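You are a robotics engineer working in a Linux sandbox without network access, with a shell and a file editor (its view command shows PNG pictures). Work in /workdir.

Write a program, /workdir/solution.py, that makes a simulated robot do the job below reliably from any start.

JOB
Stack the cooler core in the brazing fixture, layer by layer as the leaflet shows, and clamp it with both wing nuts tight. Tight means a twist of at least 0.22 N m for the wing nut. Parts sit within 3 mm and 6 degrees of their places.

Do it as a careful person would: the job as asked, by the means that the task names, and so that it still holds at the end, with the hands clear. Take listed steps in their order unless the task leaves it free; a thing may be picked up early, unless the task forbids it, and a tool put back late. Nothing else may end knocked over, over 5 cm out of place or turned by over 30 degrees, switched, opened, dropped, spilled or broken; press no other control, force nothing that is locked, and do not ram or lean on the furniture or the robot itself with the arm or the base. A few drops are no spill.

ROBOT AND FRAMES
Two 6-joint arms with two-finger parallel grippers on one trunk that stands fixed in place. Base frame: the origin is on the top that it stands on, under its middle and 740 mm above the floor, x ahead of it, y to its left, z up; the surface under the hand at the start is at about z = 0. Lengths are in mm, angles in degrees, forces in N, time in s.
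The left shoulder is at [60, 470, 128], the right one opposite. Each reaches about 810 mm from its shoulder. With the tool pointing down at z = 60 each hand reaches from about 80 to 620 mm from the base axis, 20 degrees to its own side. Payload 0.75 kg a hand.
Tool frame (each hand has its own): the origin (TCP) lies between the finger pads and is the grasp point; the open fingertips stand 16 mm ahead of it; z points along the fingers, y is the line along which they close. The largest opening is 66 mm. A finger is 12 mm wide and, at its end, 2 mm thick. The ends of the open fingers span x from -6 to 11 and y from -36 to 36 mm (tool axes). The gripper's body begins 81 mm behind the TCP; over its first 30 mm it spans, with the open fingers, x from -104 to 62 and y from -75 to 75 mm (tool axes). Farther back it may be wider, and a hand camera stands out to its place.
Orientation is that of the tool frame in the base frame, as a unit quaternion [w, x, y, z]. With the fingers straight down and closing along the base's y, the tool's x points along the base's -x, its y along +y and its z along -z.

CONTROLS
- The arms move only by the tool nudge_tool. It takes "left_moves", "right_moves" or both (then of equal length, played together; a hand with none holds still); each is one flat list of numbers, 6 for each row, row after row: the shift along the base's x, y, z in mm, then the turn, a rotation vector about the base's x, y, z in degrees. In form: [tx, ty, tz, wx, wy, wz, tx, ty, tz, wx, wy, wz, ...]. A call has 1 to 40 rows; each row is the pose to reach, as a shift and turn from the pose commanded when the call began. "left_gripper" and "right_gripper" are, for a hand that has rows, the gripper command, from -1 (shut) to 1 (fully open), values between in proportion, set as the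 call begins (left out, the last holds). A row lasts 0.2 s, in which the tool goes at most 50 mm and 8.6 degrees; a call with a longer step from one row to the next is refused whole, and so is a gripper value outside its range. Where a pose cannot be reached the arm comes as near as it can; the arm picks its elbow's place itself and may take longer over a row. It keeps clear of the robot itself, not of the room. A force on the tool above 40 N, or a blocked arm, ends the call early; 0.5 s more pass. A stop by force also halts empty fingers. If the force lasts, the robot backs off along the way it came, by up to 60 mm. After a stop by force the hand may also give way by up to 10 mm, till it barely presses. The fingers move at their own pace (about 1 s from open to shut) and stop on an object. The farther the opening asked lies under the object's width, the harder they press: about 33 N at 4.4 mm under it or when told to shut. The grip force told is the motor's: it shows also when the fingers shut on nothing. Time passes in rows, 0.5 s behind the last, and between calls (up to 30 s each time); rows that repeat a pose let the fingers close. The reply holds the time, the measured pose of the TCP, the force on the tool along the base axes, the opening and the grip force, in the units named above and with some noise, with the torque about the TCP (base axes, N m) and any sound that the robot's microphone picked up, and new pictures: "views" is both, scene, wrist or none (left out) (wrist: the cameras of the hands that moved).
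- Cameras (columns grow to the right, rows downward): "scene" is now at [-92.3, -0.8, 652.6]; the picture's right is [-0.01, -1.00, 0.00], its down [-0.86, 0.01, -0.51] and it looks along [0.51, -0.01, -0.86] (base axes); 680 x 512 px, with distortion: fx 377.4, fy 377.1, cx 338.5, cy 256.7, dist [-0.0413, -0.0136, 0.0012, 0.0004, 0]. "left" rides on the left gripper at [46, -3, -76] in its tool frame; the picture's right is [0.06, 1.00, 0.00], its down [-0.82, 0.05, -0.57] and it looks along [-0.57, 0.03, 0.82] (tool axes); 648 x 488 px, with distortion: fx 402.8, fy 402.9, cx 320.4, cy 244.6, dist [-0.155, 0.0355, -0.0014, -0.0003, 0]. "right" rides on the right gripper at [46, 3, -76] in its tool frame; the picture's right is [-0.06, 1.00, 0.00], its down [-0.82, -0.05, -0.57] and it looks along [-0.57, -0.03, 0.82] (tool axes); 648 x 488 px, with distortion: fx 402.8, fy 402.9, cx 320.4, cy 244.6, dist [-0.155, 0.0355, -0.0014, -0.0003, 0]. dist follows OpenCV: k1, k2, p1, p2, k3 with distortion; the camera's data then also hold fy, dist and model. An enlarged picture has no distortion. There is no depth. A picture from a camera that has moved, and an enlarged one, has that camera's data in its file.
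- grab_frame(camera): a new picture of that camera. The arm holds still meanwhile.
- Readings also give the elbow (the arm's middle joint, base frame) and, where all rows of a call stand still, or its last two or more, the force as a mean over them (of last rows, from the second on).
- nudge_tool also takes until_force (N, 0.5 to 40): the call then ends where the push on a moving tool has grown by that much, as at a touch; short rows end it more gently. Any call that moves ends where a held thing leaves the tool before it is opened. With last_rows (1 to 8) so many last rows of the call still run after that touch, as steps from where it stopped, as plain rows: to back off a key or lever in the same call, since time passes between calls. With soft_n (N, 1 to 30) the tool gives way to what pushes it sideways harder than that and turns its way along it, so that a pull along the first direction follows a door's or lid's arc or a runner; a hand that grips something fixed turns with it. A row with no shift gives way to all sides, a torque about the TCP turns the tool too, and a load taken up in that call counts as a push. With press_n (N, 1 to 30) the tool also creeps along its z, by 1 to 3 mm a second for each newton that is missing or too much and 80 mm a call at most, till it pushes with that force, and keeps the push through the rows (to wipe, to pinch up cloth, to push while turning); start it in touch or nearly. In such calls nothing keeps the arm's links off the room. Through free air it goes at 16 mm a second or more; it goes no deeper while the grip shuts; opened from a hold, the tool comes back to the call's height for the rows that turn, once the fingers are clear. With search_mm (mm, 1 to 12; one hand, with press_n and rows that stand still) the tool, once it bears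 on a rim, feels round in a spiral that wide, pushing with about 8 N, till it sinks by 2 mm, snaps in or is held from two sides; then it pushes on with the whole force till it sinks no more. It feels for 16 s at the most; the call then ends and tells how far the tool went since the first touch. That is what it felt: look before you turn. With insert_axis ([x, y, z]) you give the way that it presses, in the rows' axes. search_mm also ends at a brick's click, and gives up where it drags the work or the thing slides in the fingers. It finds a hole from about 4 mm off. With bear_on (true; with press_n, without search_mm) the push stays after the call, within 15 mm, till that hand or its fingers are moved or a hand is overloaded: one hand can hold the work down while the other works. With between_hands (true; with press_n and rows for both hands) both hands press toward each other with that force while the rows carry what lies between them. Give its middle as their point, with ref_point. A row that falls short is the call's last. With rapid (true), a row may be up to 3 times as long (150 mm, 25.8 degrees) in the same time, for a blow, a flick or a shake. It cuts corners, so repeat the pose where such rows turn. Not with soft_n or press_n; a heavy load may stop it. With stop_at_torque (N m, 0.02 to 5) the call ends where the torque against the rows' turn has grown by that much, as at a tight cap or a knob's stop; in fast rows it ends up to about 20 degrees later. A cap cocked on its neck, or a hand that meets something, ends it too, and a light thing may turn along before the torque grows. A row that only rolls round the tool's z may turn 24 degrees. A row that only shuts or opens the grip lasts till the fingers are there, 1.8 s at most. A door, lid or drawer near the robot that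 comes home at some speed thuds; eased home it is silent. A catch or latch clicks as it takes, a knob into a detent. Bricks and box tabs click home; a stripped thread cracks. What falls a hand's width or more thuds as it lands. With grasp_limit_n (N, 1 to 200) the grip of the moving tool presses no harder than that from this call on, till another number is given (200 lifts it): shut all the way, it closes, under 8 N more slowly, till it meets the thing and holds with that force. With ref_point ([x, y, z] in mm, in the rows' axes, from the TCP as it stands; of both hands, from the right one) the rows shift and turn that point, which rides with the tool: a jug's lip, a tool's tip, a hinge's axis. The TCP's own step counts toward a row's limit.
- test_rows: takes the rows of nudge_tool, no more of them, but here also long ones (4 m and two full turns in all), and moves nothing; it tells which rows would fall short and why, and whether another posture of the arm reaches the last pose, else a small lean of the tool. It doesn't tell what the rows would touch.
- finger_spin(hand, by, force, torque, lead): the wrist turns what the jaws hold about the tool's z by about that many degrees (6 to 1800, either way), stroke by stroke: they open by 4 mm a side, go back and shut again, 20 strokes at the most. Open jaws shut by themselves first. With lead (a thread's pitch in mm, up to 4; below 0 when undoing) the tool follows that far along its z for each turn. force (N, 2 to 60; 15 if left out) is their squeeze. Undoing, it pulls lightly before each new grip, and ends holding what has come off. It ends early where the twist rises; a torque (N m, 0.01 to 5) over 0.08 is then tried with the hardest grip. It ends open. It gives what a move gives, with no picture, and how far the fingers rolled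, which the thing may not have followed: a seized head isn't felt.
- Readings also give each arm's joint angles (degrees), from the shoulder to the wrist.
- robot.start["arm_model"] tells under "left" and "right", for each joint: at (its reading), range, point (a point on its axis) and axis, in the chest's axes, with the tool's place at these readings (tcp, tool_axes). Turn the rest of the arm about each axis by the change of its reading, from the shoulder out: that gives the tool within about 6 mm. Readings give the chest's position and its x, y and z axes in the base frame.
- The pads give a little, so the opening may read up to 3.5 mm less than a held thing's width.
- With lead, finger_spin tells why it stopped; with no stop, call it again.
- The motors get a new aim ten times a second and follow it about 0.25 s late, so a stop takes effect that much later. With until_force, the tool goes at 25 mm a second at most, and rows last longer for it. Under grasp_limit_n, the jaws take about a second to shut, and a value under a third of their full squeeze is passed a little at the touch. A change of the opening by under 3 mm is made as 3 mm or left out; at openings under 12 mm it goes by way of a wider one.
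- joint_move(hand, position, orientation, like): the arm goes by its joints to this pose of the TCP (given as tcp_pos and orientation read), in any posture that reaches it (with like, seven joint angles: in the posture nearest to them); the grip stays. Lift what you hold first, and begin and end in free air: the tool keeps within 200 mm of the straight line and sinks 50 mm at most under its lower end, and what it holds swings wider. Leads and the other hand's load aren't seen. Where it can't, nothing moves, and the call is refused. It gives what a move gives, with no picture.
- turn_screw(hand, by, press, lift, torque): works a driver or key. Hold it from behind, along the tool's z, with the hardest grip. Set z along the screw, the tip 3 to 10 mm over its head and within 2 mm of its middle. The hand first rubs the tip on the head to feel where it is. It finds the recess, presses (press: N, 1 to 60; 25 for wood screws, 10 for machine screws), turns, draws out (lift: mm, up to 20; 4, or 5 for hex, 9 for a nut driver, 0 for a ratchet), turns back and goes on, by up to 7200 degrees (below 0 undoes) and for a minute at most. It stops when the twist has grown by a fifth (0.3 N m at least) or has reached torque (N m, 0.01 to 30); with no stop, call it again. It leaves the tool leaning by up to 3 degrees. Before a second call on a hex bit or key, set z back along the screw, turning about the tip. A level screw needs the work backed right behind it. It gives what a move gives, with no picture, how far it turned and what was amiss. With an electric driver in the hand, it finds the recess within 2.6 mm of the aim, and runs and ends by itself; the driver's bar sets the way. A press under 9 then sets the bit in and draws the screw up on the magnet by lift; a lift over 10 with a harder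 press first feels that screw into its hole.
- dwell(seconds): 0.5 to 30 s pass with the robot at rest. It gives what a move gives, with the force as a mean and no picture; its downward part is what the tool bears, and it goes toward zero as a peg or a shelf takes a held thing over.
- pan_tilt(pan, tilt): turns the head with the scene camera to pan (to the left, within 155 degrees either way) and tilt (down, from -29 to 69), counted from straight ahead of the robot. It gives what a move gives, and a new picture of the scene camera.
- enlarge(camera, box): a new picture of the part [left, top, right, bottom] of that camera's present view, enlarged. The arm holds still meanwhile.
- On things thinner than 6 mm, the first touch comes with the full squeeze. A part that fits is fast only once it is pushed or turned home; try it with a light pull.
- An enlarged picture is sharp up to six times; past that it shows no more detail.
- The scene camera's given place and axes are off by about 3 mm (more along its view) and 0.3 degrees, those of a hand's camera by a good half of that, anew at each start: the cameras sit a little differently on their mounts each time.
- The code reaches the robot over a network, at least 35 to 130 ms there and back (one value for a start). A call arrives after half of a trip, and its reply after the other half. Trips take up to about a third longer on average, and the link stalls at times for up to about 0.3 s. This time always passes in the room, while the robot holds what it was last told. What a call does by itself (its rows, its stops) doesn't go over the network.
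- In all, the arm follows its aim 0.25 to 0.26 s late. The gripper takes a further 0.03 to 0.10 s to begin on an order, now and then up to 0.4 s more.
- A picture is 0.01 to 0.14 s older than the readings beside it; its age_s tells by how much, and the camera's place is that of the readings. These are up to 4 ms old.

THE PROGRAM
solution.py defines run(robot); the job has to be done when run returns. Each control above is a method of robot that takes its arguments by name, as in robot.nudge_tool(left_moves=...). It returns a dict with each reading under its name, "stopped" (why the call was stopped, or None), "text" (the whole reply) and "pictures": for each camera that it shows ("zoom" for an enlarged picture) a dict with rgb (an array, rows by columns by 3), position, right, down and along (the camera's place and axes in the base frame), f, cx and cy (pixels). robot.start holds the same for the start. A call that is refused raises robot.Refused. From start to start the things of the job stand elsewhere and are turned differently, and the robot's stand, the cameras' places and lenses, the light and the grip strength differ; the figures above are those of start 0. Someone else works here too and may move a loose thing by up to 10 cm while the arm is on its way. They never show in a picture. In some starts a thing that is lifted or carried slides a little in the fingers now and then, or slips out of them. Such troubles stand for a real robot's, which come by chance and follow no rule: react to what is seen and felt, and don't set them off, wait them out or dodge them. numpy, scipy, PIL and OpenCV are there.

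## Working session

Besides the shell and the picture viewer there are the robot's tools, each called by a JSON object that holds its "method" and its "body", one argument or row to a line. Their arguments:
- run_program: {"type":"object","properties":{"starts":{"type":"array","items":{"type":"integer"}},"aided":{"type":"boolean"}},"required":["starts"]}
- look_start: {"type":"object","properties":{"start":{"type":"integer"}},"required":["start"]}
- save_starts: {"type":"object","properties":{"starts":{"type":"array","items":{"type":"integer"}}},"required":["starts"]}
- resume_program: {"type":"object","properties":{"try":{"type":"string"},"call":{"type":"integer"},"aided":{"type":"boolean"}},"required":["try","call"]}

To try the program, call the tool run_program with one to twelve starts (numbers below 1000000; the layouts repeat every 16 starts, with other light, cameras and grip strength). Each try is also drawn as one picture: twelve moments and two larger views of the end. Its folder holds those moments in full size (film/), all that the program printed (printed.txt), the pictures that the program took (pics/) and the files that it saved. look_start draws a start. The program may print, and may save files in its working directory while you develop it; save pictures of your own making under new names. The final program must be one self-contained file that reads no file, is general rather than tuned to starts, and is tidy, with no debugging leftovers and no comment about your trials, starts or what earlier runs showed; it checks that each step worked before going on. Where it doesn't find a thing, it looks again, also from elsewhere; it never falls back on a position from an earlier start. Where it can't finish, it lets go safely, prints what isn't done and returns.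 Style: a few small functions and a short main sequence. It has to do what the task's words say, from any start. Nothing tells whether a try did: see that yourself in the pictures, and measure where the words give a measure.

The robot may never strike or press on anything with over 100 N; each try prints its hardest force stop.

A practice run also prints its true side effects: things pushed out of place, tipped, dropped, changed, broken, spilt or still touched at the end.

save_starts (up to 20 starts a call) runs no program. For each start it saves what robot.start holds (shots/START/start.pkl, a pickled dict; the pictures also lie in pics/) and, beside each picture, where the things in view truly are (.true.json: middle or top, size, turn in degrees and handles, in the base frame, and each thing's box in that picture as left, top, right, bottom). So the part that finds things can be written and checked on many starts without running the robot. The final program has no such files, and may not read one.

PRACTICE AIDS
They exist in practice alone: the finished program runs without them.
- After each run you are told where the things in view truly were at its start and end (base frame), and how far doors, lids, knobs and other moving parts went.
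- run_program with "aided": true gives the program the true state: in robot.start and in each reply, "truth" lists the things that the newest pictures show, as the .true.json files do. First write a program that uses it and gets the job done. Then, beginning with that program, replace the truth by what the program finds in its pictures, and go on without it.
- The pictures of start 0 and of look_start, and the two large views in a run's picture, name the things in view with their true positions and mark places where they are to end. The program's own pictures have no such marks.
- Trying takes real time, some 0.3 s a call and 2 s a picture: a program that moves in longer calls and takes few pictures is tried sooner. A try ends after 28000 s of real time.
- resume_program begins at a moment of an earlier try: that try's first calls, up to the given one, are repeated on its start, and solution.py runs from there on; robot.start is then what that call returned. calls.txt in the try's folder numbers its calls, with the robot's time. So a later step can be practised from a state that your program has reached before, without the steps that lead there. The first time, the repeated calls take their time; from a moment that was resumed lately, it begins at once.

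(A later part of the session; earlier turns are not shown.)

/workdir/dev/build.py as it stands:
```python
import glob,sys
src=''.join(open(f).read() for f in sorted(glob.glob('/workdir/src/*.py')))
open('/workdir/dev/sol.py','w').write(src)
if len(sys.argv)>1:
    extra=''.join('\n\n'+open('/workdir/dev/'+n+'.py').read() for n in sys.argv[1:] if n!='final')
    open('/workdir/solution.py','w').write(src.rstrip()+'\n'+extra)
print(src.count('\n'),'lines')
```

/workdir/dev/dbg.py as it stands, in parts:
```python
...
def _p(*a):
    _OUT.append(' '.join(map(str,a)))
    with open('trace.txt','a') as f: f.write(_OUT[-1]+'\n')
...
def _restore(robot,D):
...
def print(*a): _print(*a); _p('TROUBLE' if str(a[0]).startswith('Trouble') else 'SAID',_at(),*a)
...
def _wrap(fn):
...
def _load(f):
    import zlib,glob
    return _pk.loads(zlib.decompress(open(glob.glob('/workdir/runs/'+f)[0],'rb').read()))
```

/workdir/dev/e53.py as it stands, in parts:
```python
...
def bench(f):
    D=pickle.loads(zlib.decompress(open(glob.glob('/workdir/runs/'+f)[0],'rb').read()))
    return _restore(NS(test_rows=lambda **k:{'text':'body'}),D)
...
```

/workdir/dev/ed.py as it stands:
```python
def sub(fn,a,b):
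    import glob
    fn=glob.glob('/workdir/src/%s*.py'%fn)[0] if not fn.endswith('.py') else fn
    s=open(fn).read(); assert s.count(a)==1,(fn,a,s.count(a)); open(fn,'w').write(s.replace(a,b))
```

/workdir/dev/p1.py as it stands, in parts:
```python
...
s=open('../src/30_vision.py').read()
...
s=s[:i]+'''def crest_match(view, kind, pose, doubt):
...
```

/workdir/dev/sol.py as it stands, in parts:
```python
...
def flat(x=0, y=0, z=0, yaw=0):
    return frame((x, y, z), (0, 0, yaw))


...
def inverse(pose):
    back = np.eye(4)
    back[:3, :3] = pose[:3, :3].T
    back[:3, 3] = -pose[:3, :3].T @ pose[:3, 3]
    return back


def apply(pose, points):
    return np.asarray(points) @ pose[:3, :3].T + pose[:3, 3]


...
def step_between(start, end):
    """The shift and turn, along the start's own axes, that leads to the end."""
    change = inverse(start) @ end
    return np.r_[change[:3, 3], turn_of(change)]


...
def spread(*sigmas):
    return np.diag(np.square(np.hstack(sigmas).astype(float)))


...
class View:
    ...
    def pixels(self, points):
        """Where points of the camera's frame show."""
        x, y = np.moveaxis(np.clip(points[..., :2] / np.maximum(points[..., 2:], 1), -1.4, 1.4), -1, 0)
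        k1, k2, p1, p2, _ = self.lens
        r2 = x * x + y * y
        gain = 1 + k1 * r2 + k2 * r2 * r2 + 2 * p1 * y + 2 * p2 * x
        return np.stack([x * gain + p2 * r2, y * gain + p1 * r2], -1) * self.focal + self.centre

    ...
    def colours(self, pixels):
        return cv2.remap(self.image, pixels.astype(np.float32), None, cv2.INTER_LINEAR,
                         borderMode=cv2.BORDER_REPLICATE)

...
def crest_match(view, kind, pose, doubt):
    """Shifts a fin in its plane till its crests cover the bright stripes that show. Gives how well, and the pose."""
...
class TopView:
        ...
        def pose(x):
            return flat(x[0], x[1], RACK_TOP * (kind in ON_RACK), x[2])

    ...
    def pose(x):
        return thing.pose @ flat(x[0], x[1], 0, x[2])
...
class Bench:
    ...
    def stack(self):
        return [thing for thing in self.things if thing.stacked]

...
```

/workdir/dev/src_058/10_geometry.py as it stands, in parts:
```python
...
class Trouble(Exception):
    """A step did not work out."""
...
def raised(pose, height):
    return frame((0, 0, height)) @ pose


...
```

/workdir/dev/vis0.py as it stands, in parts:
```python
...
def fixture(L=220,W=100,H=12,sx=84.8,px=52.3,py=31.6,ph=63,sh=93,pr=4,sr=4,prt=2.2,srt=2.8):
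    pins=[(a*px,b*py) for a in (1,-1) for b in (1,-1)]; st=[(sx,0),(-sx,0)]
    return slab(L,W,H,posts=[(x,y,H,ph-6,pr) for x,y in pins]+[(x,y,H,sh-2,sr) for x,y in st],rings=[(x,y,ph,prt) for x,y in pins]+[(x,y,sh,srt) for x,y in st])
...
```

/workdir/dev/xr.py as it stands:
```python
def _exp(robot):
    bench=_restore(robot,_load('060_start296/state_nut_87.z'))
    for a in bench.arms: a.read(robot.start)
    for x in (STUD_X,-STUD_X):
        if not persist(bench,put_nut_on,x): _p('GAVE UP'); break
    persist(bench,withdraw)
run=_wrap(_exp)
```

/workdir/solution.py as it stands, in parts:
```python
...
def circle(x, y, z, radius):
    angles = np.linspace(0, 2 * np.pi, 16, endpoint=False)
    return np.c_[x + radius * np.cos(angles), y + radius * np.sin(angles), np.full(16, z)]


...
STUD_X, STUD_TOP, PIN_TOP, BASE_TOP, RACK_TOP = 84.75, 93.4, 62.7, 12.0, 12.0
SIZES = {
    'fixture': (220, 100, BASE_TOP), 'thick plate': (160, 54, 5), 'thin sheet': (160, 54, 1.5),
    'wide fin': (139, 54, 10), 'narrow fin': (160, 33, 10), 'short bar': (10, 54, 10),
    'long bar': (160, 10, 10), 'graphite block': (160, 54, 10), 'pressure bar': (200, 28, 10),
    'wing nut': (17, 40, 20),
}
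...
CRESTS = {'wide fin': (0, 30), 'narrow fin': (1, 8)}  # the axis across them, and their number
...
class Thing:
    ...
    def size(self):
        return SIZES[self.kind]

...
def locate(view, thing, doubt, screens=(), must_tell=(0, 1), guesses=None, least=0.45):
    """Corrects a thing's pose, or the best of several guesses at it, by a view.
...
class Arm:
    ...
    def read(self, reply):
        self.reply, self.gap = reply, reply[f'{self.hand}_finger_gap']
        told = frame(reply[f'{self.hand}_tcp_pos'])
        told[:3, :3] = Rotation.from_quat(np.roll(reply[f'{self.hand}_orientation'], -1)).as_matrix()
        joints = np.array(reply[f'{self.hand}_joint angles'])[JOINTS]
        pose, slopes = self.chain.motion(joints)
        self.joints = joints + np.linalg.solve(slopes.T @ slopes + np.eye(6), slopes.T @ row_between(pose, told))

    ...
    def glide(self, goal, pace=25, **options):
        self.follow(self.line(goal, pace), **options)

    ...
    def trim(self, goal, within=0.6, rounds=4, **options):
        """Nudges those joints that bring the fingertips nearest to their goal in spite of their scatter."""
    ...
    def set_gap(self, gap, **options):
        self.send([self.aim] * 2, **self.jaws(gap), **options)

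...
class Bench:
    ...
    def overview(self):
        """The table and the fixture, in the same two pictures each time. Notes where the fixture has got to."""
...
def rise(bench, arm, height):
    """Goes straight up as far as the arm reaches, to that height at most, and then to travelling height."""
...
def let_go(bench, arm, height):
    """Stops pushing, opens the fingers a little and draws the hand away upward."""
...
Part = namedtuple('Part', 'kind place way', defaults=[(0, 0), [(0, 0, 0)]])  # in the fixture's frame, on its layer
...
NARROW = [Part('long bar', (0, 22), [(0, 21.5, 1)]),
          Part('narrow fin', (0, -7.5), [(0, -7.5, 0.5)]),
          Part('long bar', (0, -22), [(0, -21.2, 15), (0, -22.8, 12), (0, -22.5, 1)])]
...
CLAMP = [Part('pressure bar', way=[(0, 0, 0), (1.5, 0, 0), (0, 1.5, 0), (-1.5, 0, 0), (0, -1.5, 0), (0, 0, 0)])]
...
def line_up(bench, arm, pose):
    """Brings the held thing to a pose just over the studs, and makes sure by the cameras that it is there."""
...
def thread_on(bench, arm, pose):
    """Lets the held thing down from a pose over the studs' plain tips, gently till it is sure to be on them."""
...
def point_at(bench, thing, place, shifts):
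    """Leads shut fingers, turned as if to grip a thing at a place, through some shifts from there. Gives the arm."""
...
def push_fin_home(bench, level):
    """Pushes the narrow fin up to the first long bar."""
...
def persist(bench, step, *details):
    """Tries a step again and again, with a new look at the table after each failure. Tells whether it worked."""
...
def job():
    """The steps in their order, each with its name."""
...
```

```bash
cd /workdir/runs; cat 048_start*/trace.txt 052_start*/trace.txt 057_start*/trace.txt 058_start*/trace.txt 062_start*/trace.txt | grep "check_grip/hand" | sed 's/.*check_grip.hand //; s/\/.*//' | awk '{q=$NF; $NF=""; n[$0]++; if(q<0.8) s[$0]=s[$0]" "q} END{for(k in n) print k,n[k],s[k]}'; sed -n '/^def locate(/,/^def crest_match/p;/^def locate_fin/,$p' ../src/30_vision.py; cat 0{48,52,57,58,62}_start*/trace.txt | grep -B1 "stack_part/head long bar" | grep "trim z3[89]\|trim z4" | sed 's/.*\[//; s/\].*//' | awk '{print $3}' | sort -n | tr '\n' ' '
```

```text
thin sheet q  289 
pressure bar q  169  0.65 0.58
long bar q  342 
thick plate q  298 
short bar q  499 
wing nut q  294  0.66 0.70 0.79 0.35 0.54 0.28 0.79 0.49 0.74 0.41 0.49 0.44 0.53
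graphite block q  118 
def locate_fin(view, fin, doubt):
    """Corrects a fin's pose in its plane by its crests, whose edges are too alike to fit. Tells whether it shows."""
    merit, pose = max((crest_match(view, fin.kind, fin.pose @ flat(yaw=yaw), doubt)
                       for yaw in np.arange(-10, 10.1, 0.5) if yaw ** 2 <= 4 * doubt[5, 5]), key=first)
    if merit > 0.35:
        fin.pose = pose
    return merit > 0.35


def locate(view, thing, doubt, screens=(), must_tell=(0, 1), guesses=None, least=0.45):
def locate(view, thing, doubt, screens=(), must_tell=(0, 1), guesses=None, least=0.45):
    """Corrects a thing's pose, or the best of several guesses at it, by a view.
    """Corrects a thing's pose, or the best of several guesses at it, by a view.


    Gives the doubt that is left, or None if the thing doesn't show there.
    Gives the doubt that is left, or None if the thing doesn't show there.
    """
    """
    if thing.kind in CRESTS and (lies_flat(thing.pose) or not thing.astray):
    if thing.kind in CRESTS and (lies_flat(thing.pose) or not thing.astray):
        return doubt if locate_fin(view, thing, doubt) else None
        return doubt if locate_fin(view, thing, doubt) else None
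    back = inverse(view.pose)
    back = inverse(view.pose)
    screens = [(other.shape, back @ other.pose, 0) for other in screens if other is not thing]
    screens = [(other.shape, back @ other.pose, 0) for other in screens if other is not thing]


    def merit(fit):
    def merit(fit):
        return fit.quality() + sum(fit.support([unknown]) for unknown in must_tell)
        return fit.quality() + sum(fit.support([unknown]) for unknown in must_tell)


    def fitted(pose):
    def fitted(pose):
        def scene(x):
        def scene(x):
            return [(thing.shape, back @ moved(pose, x), 1), *screens]
            return [(thing.shape, back @ moved(pose, x), 1), *screens]
        fits = [Fit([(view, scene)], doubt, guess) for guess in (search(view, scene, doubt), None)]
        fits = [Fit([(view, scene)], doubt, guess) for guess in (search(view, scene, doubt), None)]
        if thing.kind == 'long bar' and 0 in must_tell:  # its small ends count for little in the search
        if thing.kind == 'long bar' and 0 in must_tell:  # its small ends count for little in the search
            rest = max(fits, key=merit).x[1:]
            rest = max(fits, key=merit).x[1:]
            fits += [Fit([(view, scene)], doubt, np.r_[x, rest]) for x in np.linspace(-2, 2, 11) * np.sqrt(doubt[0, 0])]
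            fits += [Fit([(view, scene)], doubt, np.r_[x, rest]) for x in np.linspace(-2, 2, 11) * np.sqrt(doubt[0, 0])]
        return max(fits, key=merit), pose
        return max(fits, key=merit), pose
    fit, pose = max(map(fitted, guesses or [thing.pose]), key=lambda entry: entry[0].quality())
    fit, pose = max(map(fitted, guesses or [thing.pose]), key=lambda entry: entry[0].quality())
    if fit.quality() < least or fit.support(must_tell) < 0.25:
    if fit.quality() < least or fit.support(must_tell) < 0.25:
        return None
        return None
    thing.pose = moved(pose, fit.x)
    thing.pose = moved(pose, fit.x)
    return fit.covariance
    return fit.covariance
-2.2 -1.8 -1.5 -0.9 -0.8 -0.8 -0.6 -0.5 -0.5 -0.4 -0.3 -0.3 -0.3 -0.2 -0.2 -0.2 -0.1 -0.1 0. 0.1 0.1 0.2 0.2 0.2 0.2 0.3 0.3 0.3 0.3 0.3 0.3 0.4 0.4 0.4 0.4 0.5 0.6 0.6 0.6 0.7 0.8 0.9 0.9 0.9 0.9 0.9 0.9 1. 1. 1. 1. 1.1 1.2 1.2 1.3 1.4 1.4 1.5 1.5 1.5 1.6 1.8 2. 3. 3.2 
```

```bash
cd /workdir/dev; cat e53.py | head -30; sed -n '/^def crest_match/,/^def locate_fin/p' ../src/30_vision.py
```

```text
from e34 import *
from e34 import _unpack
from types import SimpleNamespace as NS
exec('def _restore'+open('dbg.py').read().split('def _restore')[1].split('def _tip')[0]); _B=[0]
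def bench(f):
    D=pickle.loads(zlib.decompress(open(glob.glob('/workdir/runs/'+f)[0],'rb').read()))
    return _restore(NS(test_rows=lambda **k:{'text':'body'}),D)
if __name__=='__main__':
  for f in('048_start252/state_nut_786.z','035_start218/state_nut_830.z'):
    b=bench(f); nut=b.loose('wing nut')[0]; H=b.heights(without=nut); t=time.time()
    for a in b.arms: a.asked={}; a.gap=66
    P=sorted(((h.cost+b.effort(a,h,nut.pose,30,H,0),a,h) for h,a in product(lying_holds(nut),b.arms)),key=first)
    print(f,time.time()-t,nut.pose[:3,3],nut.pose[:3,2],nut.pose[:3,1])
    for c,a,h in P[:4]: T=nut.pose@h.pose; print(' %.1f %.1f'%(c,h.cost),a.hand,apply(T,TIP),T[:3,2],'lean %.0f'%np.degrees(np.arctan2(T[2,0],-T[2,2])))
    for (c,_,h),a in product([P[0],[p for p in P if (nut.pose@p[2].pose)[:3,1]@(nut.pose@P[0][2].pose)[:3,1]<0][0]],b.arms):
        tool=h.pose; lean=np.degrees(np.arctan2(tool[2,0],-tool[2,2])); tp=frame(turn=tool[:3,1]*(np.clip(lean,-52,42)-lean)); tp=raised(tp,-apply(tp,nut.shape.points)[:,2].min())
        S=[p@tp for s in (nut.home,*b.free_spots(nut)[:100:5]) for p in both_ways(s)]
        E=np.array([b.effort(a,h,s,30,H,0) for s in S]); print(a.hand,'lean %.0f tilt %.0f'%(lean,np.degrees(np.arccos(tp[2,2]))),np.sort(E)[:12], (E<8).sum(),len(E))
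def crest_match(view, kind, pose, doubt):
    """Shifts a fin in its plane till its crests cover the bright stripes that show. Gives how well, and the pose."""
    (axis, count), size = CRESTS[kind], SIZES[kind]
    order, cell = [axis, 1 - axis, 2], size[axis] / (count + 0.5) / 12
    comb = np.zeros((12 * count - 11, round(size[1 - axis] / cell)), np.float32)
    comb[::12] = 1
    across, along = ((np.arange(length + 80) - (length + 79) / 2) * cell for length in comb.shape)
    points = np.stack(np.broadcast_arrays(across[:, None], along, size[2]), -1)[..., order]
    pixels = view.pixels(apply(inverse(view.pose) @ pose, points))
    tone, seen = np.log(view.colours(pixels).mean(2) + 25), view.sees(pixels)
    stripes = cv2.dilate(tone - (np.roll(tone, 6, 0) + np.roll(tone, -6, 0)) / 2, np.ones((3, 1))) * seen
    usual = np.maximum(cv2.dilate(cv2.blur(cv2.dilate(stripes, np.ones((13, 1))), (15, 25)), np.ones((25, 25))), 0.1)
    merit = cv2.matchTemplate(np.float32((np.clip(stripes / usual, 0, 1) - 0.35) * seen), comb, cv2.TM_CCORR)
    merit /= 0.65 * max((seen[40:-40, 40:-40] * comb).sum(), comb.sum() / 4)
    shifts = (np.indices(merit.shape).reshape(2, -1).T[:, order[:2]] - 40) * cell
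    merit = merit.ravel() - 0.002 * (shifts ** 2 / np.diag(doubt)[:2]).sum(1)
    return merit.max(), pose @ flat(*shifts[merit.argmax()])


def locate_fin(view, fin, doubt):
```

```bash
cd /workdir/dev; cat > e72.py <<'EOF'
from e53 import *
for d in sorted(glob.glob('/workdir/runs/062_start*')+glob.glob('/workdir/runs/058_start*')):
    fs=sorted(glob.glob(d+'/state_thinsheet_*.z'),key=lambda f:int(f.split('_')[-1][:-2]))
    for f in fs:
        b=bench(f.split('runs/')[1])
        fin=[t for t in b.stack() if t.kind=='narrow fin']
        if not fin: continue
        fin=fin[0]; place=b.fixture.pose@flat(0,0,28.5)
        m,p=crest_match(b.before[1],'narrow fin',place@flat(0,4),spread(1,8,1,1,1,1))
        v=b.before[1]
        def contrast(y0,y1):
            ys,xs=np.arange(y0,y1,.25),np.arange(-40,41,2.)
            P=np.stack(np.broadcast_arrays(xs,ys[:,None],10),-1)
            return np.median(np.log(v.colours(v.pixels(apply(inverse(v.pose)@place,P))).mean(2)+25).std(0))
        print(d[-3:],'%.2f'%m,step_between(place,p)[:2].round(1),'%.3f %.3f'%(contrast(20,25),contrast(-4,4))); break
EOF
python3 e72.py
```

```text
288 0.93 [-0.3  5.3] 0.005 0.318
289 0.94 [0.6 1.4] 0.008 0.328
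290 0.94 [0.3 1.4] 0.006 0.372
291 0.94 [0.3 1.1] 0.005 0.392
292 0.95 [0.3 1.4] 0.006 0.379
293 0.95 [0.6 1.4] 0.006 0.290
294 0.93 [0.6 1.4] 0.005 0.321
295 0.92 [0.  1.4] 0.005 0.335
296 0.92 [0.  1.4] 0.004 0.304
297 0.92 [-0.   1.7] 0.006 0.351
298 0.95 [0.3 1.4] 0.005 0.367
299 0.95 [0.6 1.4] 0.007 0.377
300 0.95 [0.  1.4] 0.006 0.424
301 0.39 [-0.3 -7. ] 0.290 0.318
302 0.94 [0.6 1.4] 0.006 0.377
303 0.92 [0.6 1.4] 0.004 0.353
304 0.95 [0.3 1.4] 0.006 0.400
305 0.93 [-0.6  0.8] 0.005 0.328
306 0.93 [0.6 1.4] 0.006 0.365
307 0.95 [0.6 1.4] 0.006 0.369
308 0.93 [0.6 1.4] 0.005 0.349
309 0.92 [0.6 1.7] 0.003 0.307
310 0.95 [0.6 1.4] 0.004 0.357
311 0.94 [0.3 1.4] 0.007 0.371
```

```bash
cd /workdir/dev; rm -rf src_062; cp -r ../src src_062; cat > p_a.py <<'EOF'
from ed import sub
sub('70','''    doubt = locate(closer, thing, play, must_tell=[int(thing.size[0] > 100)])''','''    doubt = locate(closer, thing, play, must_tell=[int(thing.size[0] > 100)], least=0.6)''')
sub('70','''def let_go(bench, arm, height):''','''def let_go(bench, arm, height, opening=11):''')
sub('70','''    thing.pose = arm.pose @ arm.grip
    arm.set_gap(arm.gap + 11)
    rise(bench, arm, height)''','''    thing.pose = arm.pose @ arm.grip
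    arm.set_gap(arm.gap + opening)
    rise(bench, arm, height)''')
sub('70','''CLAMP = [Part('pressure bar', way=[(0, 0, 0), (1.5, 0, 0), (0, 1.5, 0), (-1.5, 0, 0), (0, -1.5, 0), (0, 0, 0)])]
''','''CLAMP = [Part('pressure bar')]
''')
sub('70','''def lies_at(thing, place):
    """Whether a thing's pose, either way round, is as near to its place as the cameras can tell."""
    limits = [4.5 if length <= 10 else 2.8 for length in thing.size[:2]] + [3.3, 6, 2.2, 4]
    if thing.kind in CRESTS:
        limits[1] = 8
''','''def ease_down(arm, seat):
    """Draws the held thing to and fro over its seat, hardly bearing on it, so that it slips off the studs' shoulders."""
    arm.glide(seat, 4, push=0)
    for count in range(8):
        arm.glide(flat(*circle(0, 0, 0, 5)[count * 6 % 16]) @ seat, 2, push=0)
        if count > 1 and arm.pose[2, 3] < seat[2, 3] + 1.2:
            break


def lies_at(thing, place):
    """Whether a thing's pose, either way round, is as near to its place as the cameras can tell."""
    limits = [4.5 if length <= 10 else 2.8 for length in thing.size[:2]] + [3.3, 6, 2.2, 4]
    if thing.kind in CRESTS:
        limits[1] = 8
    if thing.kind == 'pressure bar':  # on the studs' shoulders it would lie only 3 mm too high
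        place = raised(place, -2)
''')
sub('70','''def rides(view, thing, place):
    """Whether it is a wide fin with an end propped up: the head then sees its crests beyond its far edge."""
    def far_edge(x):
        across, along = np.arange(x - 4.5, x + 4.6, 0.5), np.arange(20, 40, 0.5)
        points = np.stack(np.broadcast_arrays(across[:, None], along, thing.size[2]), -1)
        contrast = np.log(view.colours(view.pixels(apply(into_view, points))).mean(2) + 25).std(0)
        return along[np.argmax(np.cumsum(contrast - contrast[:10].mean() / 2))]
    into_view = inverse(view.pose) @ place
''','''def tones(view, place, xs, ys):
    """The logarithm of the brightness on a grid, at the height of the crests of a fin in that place."""
    points = np.stack(np.broadcast_arrays(xs[:, None], ys, SIZES['wide fin'][2]), -1)
    return np.log(view.colours(view.pixels(apply(inverse(view.pose) @ place, points))).mean(2) + 25)


def rides(view, thing, place):
    """Whether it is a wide fin with an end propped up: the head then sees its crests beyond its far edge."""
    def far_edge(x):
        along = np.arange(20, 40, 0.5)
        contrast = tones(view, place, np.arange(x - 4.5, x + 4.6, 0.5), along).std(0)
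        return along[np.argmax(np.cumsum(contrast - contrast[:10].mean() / 2))]
''')
sub('70','''def push_fin_home(bench, level):
    """Pushes the narrow fin up to the first long bar."""
    fin = next(thing for thing in bench.stack() if thing.kind == 'narrow fin')
    middle = bench.fixture.pose @ flat(0, 0, level + 1)
    arm = point_at(bench, fin, middle, [(0, -34, 20), (0, -34, 0), (0, -25, 0), (0, -15, 0), (0, -22, 2)])
    rise(bench, arm, STUD_TOP + 25)
    fin.pose = middle @ flat(0, 1, -1)
''','''def push_fin(bench, level, shifts):
    """Pushes the narrow fin into its place beside the first long bar."""
    fin = next(thing for thing in bench.stack() if thing.kind == 'narrow fin')
    middle = bench.fixture.pose @ flat(0, 0, level + 1)
    rise(bench, point_at(bench, fin, middle, shifts), STUD_TOP + 25)
    fin.pose = middle @ flat(0, 1, -1)


def seat_fin(bench, level):
    """Checks that the narrow fin's crests don't show over the first long bar, and else pushes it back off that bar."""
    bench.before = bench.overview()
    strip = tones(bench.before[1], bench.fixture.pose @ flat(0, 0, level), np.arange(-40, 41, 2), np.arange(20, 25, 0.25))
    if np.median(strip.std(1)) > 0.1:
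        push_fin(bench, level, [(0, 42, 28), (0, 42, 8), (0, 27, 8), (0, 12, 8), (0, 20, 11)])
        raise Trouble('the narrow fin rode on a long bar')
''')
sub('70','''        push_fin_home(bench, level)
''','''        push_fin(bench, level, [(0, -34, 20), (0, -34, 0), (0, -25, 0), (0, -15, 0), (0, -22, 2)])
''')
sub('70','''    (thread_on if part in CLAMP else line_up)(bench, arm, raised(entry, STUD_TOP + 1 - level))
    least =''','''    if part in CLAMP:
        thread_on(bench, arm, raised(entry, STUD_TOP + 1 - level))
        ease_down(arm, bench.fixture.pose @ flat(z=level) @ turn @ inverse(arm.grip))
    else:
        line_up(bench, arm, raised(entry, STUD_TOP + 1 - level))
    least =''')
sub('70','''            arm.trim(pose, 0.8, 3, push=push)
    let_go(bench, arm, STUD_TOP + 25)''','''            arm.trim(pose, 0.8, 3, push=0 if crowded else push)
    let_go(bench, arm, STUD_TOP + 25, 5 if crowded else 11)''')
sub('90','''        level += SIZES''','''        if layer is NARROW:
            yield 'seat the narrow fin', seat_fin, level
        level += SIZES''')
EOF
python3 p_a.py; grep -n "def flat" -A4 ../src/10_geometry.py; grep -n "push_fin_home" -r ../src dbg.py drops.py; cat > r.py <<'EOF'
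"""r.py RUN CALL NSTEPS [extras]: builds solution.py to go on from a saved state"""
import sys,os
run,call,n=sys.argv[1:4]
open('xr.py','w').write('''
def _exp(robot):
    bench=_restore(robot,_load('%s/state_*_%s.z'))
    for a in bench.arms: a.read(robot.start)
    k=2+len(bench.stack()); k+=k>10
    for step in list(job())[k:k+%s]:
        if not persist(bench,*step[1:]): _p('GAVE UP'); break
    persist(bench,withdraw)
run=_wrap(_exp)
'''%(run,call,n))
os.system('python3 build.py dbg %s xr'%' '.join(sys.argv[4:]))
EOF
python3 r.py 062_start301 422 2 x9
```

```text
31:def flat(x=0, y=0, z=0, yaw=0):
32-    return frame((x, y, z), (0, 0, yaw))
33-
34-
35-def moved(pose, step):
2018 lines
```

{"method": "resume_program", "body": {
  "try": "062_start301",
  "call": 422,
  "aided": true
}}

```text
start 301: the program ran to its end; ended at 875 s after 61 calls; force stops 0; side effects: none; picture: runs/064_start301/film.png
truly, at the start (base frame, mm): thick side plate middle [491.0, -207.0, 15.0], turned -84.0 degrees; short bar middle [556.0, -165.0, 5.0], turned -180.0 degrees; short bar middle [47.0, -151.0, 5.0], turned 20.0 degrees; wide fin middle [351.0, 287.0, 5.0], turned -80.0 degrees; thin parting sheet middle [406.0, -217.0, 13.0], turned -84.0 degrees; long bar middle [501.0, -38.0, 5.0], turned 42.0 degrees; long bar middle [163.0, 214.0, 5.0], turned 0.0 degrees; narrow fin middle [458.0, 313.0, 5.0], turned 89.0 degrees; thin parting sheet middle [322.0, -226.0, 13.0], turned -84.0 degrees; short bar middle [183.0, 115.0, 5.0], turned 9.0 degrees; short bar middle [220.0, 261.0, 5.0], turned 103.0 degrees; wide fin middle [150.0, 351.0, 5.0], turned 4.0 degrees; thick side plate middle [237.0, -236.0, 15.0], turned -84.0 degrees;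 graphite block middle [375.0, -15.0, 5.0], turned -85.0 degrees; pressure bar middle [434.0, 174.0, 5.0], turned 177.0 degrees; wing nut middle [374.0, -386.0, 10.0], turned -146.0 degrees
truly, at the end (base frame, mm): thick side plate middle [491.0, -207.0, 15.0], turned -84.0 degrees; short bar middle [556.0, -165.0, 5.0], turned -180.0 degrees; short bar middle [47.0, -151.0, 5.0], turned 20.0 degrees; wide fin middle [260.0, 69.0, 22.0], turned 90.0 degrees; thin parting sheet middle [261.0, 71.0, 39.0], turned 90.0 degrees; long bar middle [238.0, 70.0, 33.0], turned 90.0 degrees; long bar middle [283.0, 69.0, 33.0], turned -90.0 degrees; narrow fin middle [260.0, 71.0, 33.0], turned -90.0 degrees; thin parting sheet middle [261.0, 71.0, 28.0], turned 90.0 degrees; short bar middle [260.0, -6.0, 22.0], turned 90.0 degrees; short bar middle [259.0, 145.0, 22.0], turned -90.0 degrees; wide fin middle [150.0, 351.0, 5.0], turned 4.0 degrees; thick side plate middle [260.0, 71.0, 15.0], turned 90.0 degrees; graphite block middle [375.0, -15.0, 5.0], turned -85.0 degrees; pressure bar middle [434.0, 174.0, 5.0], turned 177.0 degrees; wing nut middle [374.0, -386.0, 10.0], turned -146.0 degrees
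Trouble: the narrow fin rode on a long bar.
calls 62 real 82 s
```

```bash
cd /workdir/dev; python3 build.py dbg x0
```

```text
2018 lines
```

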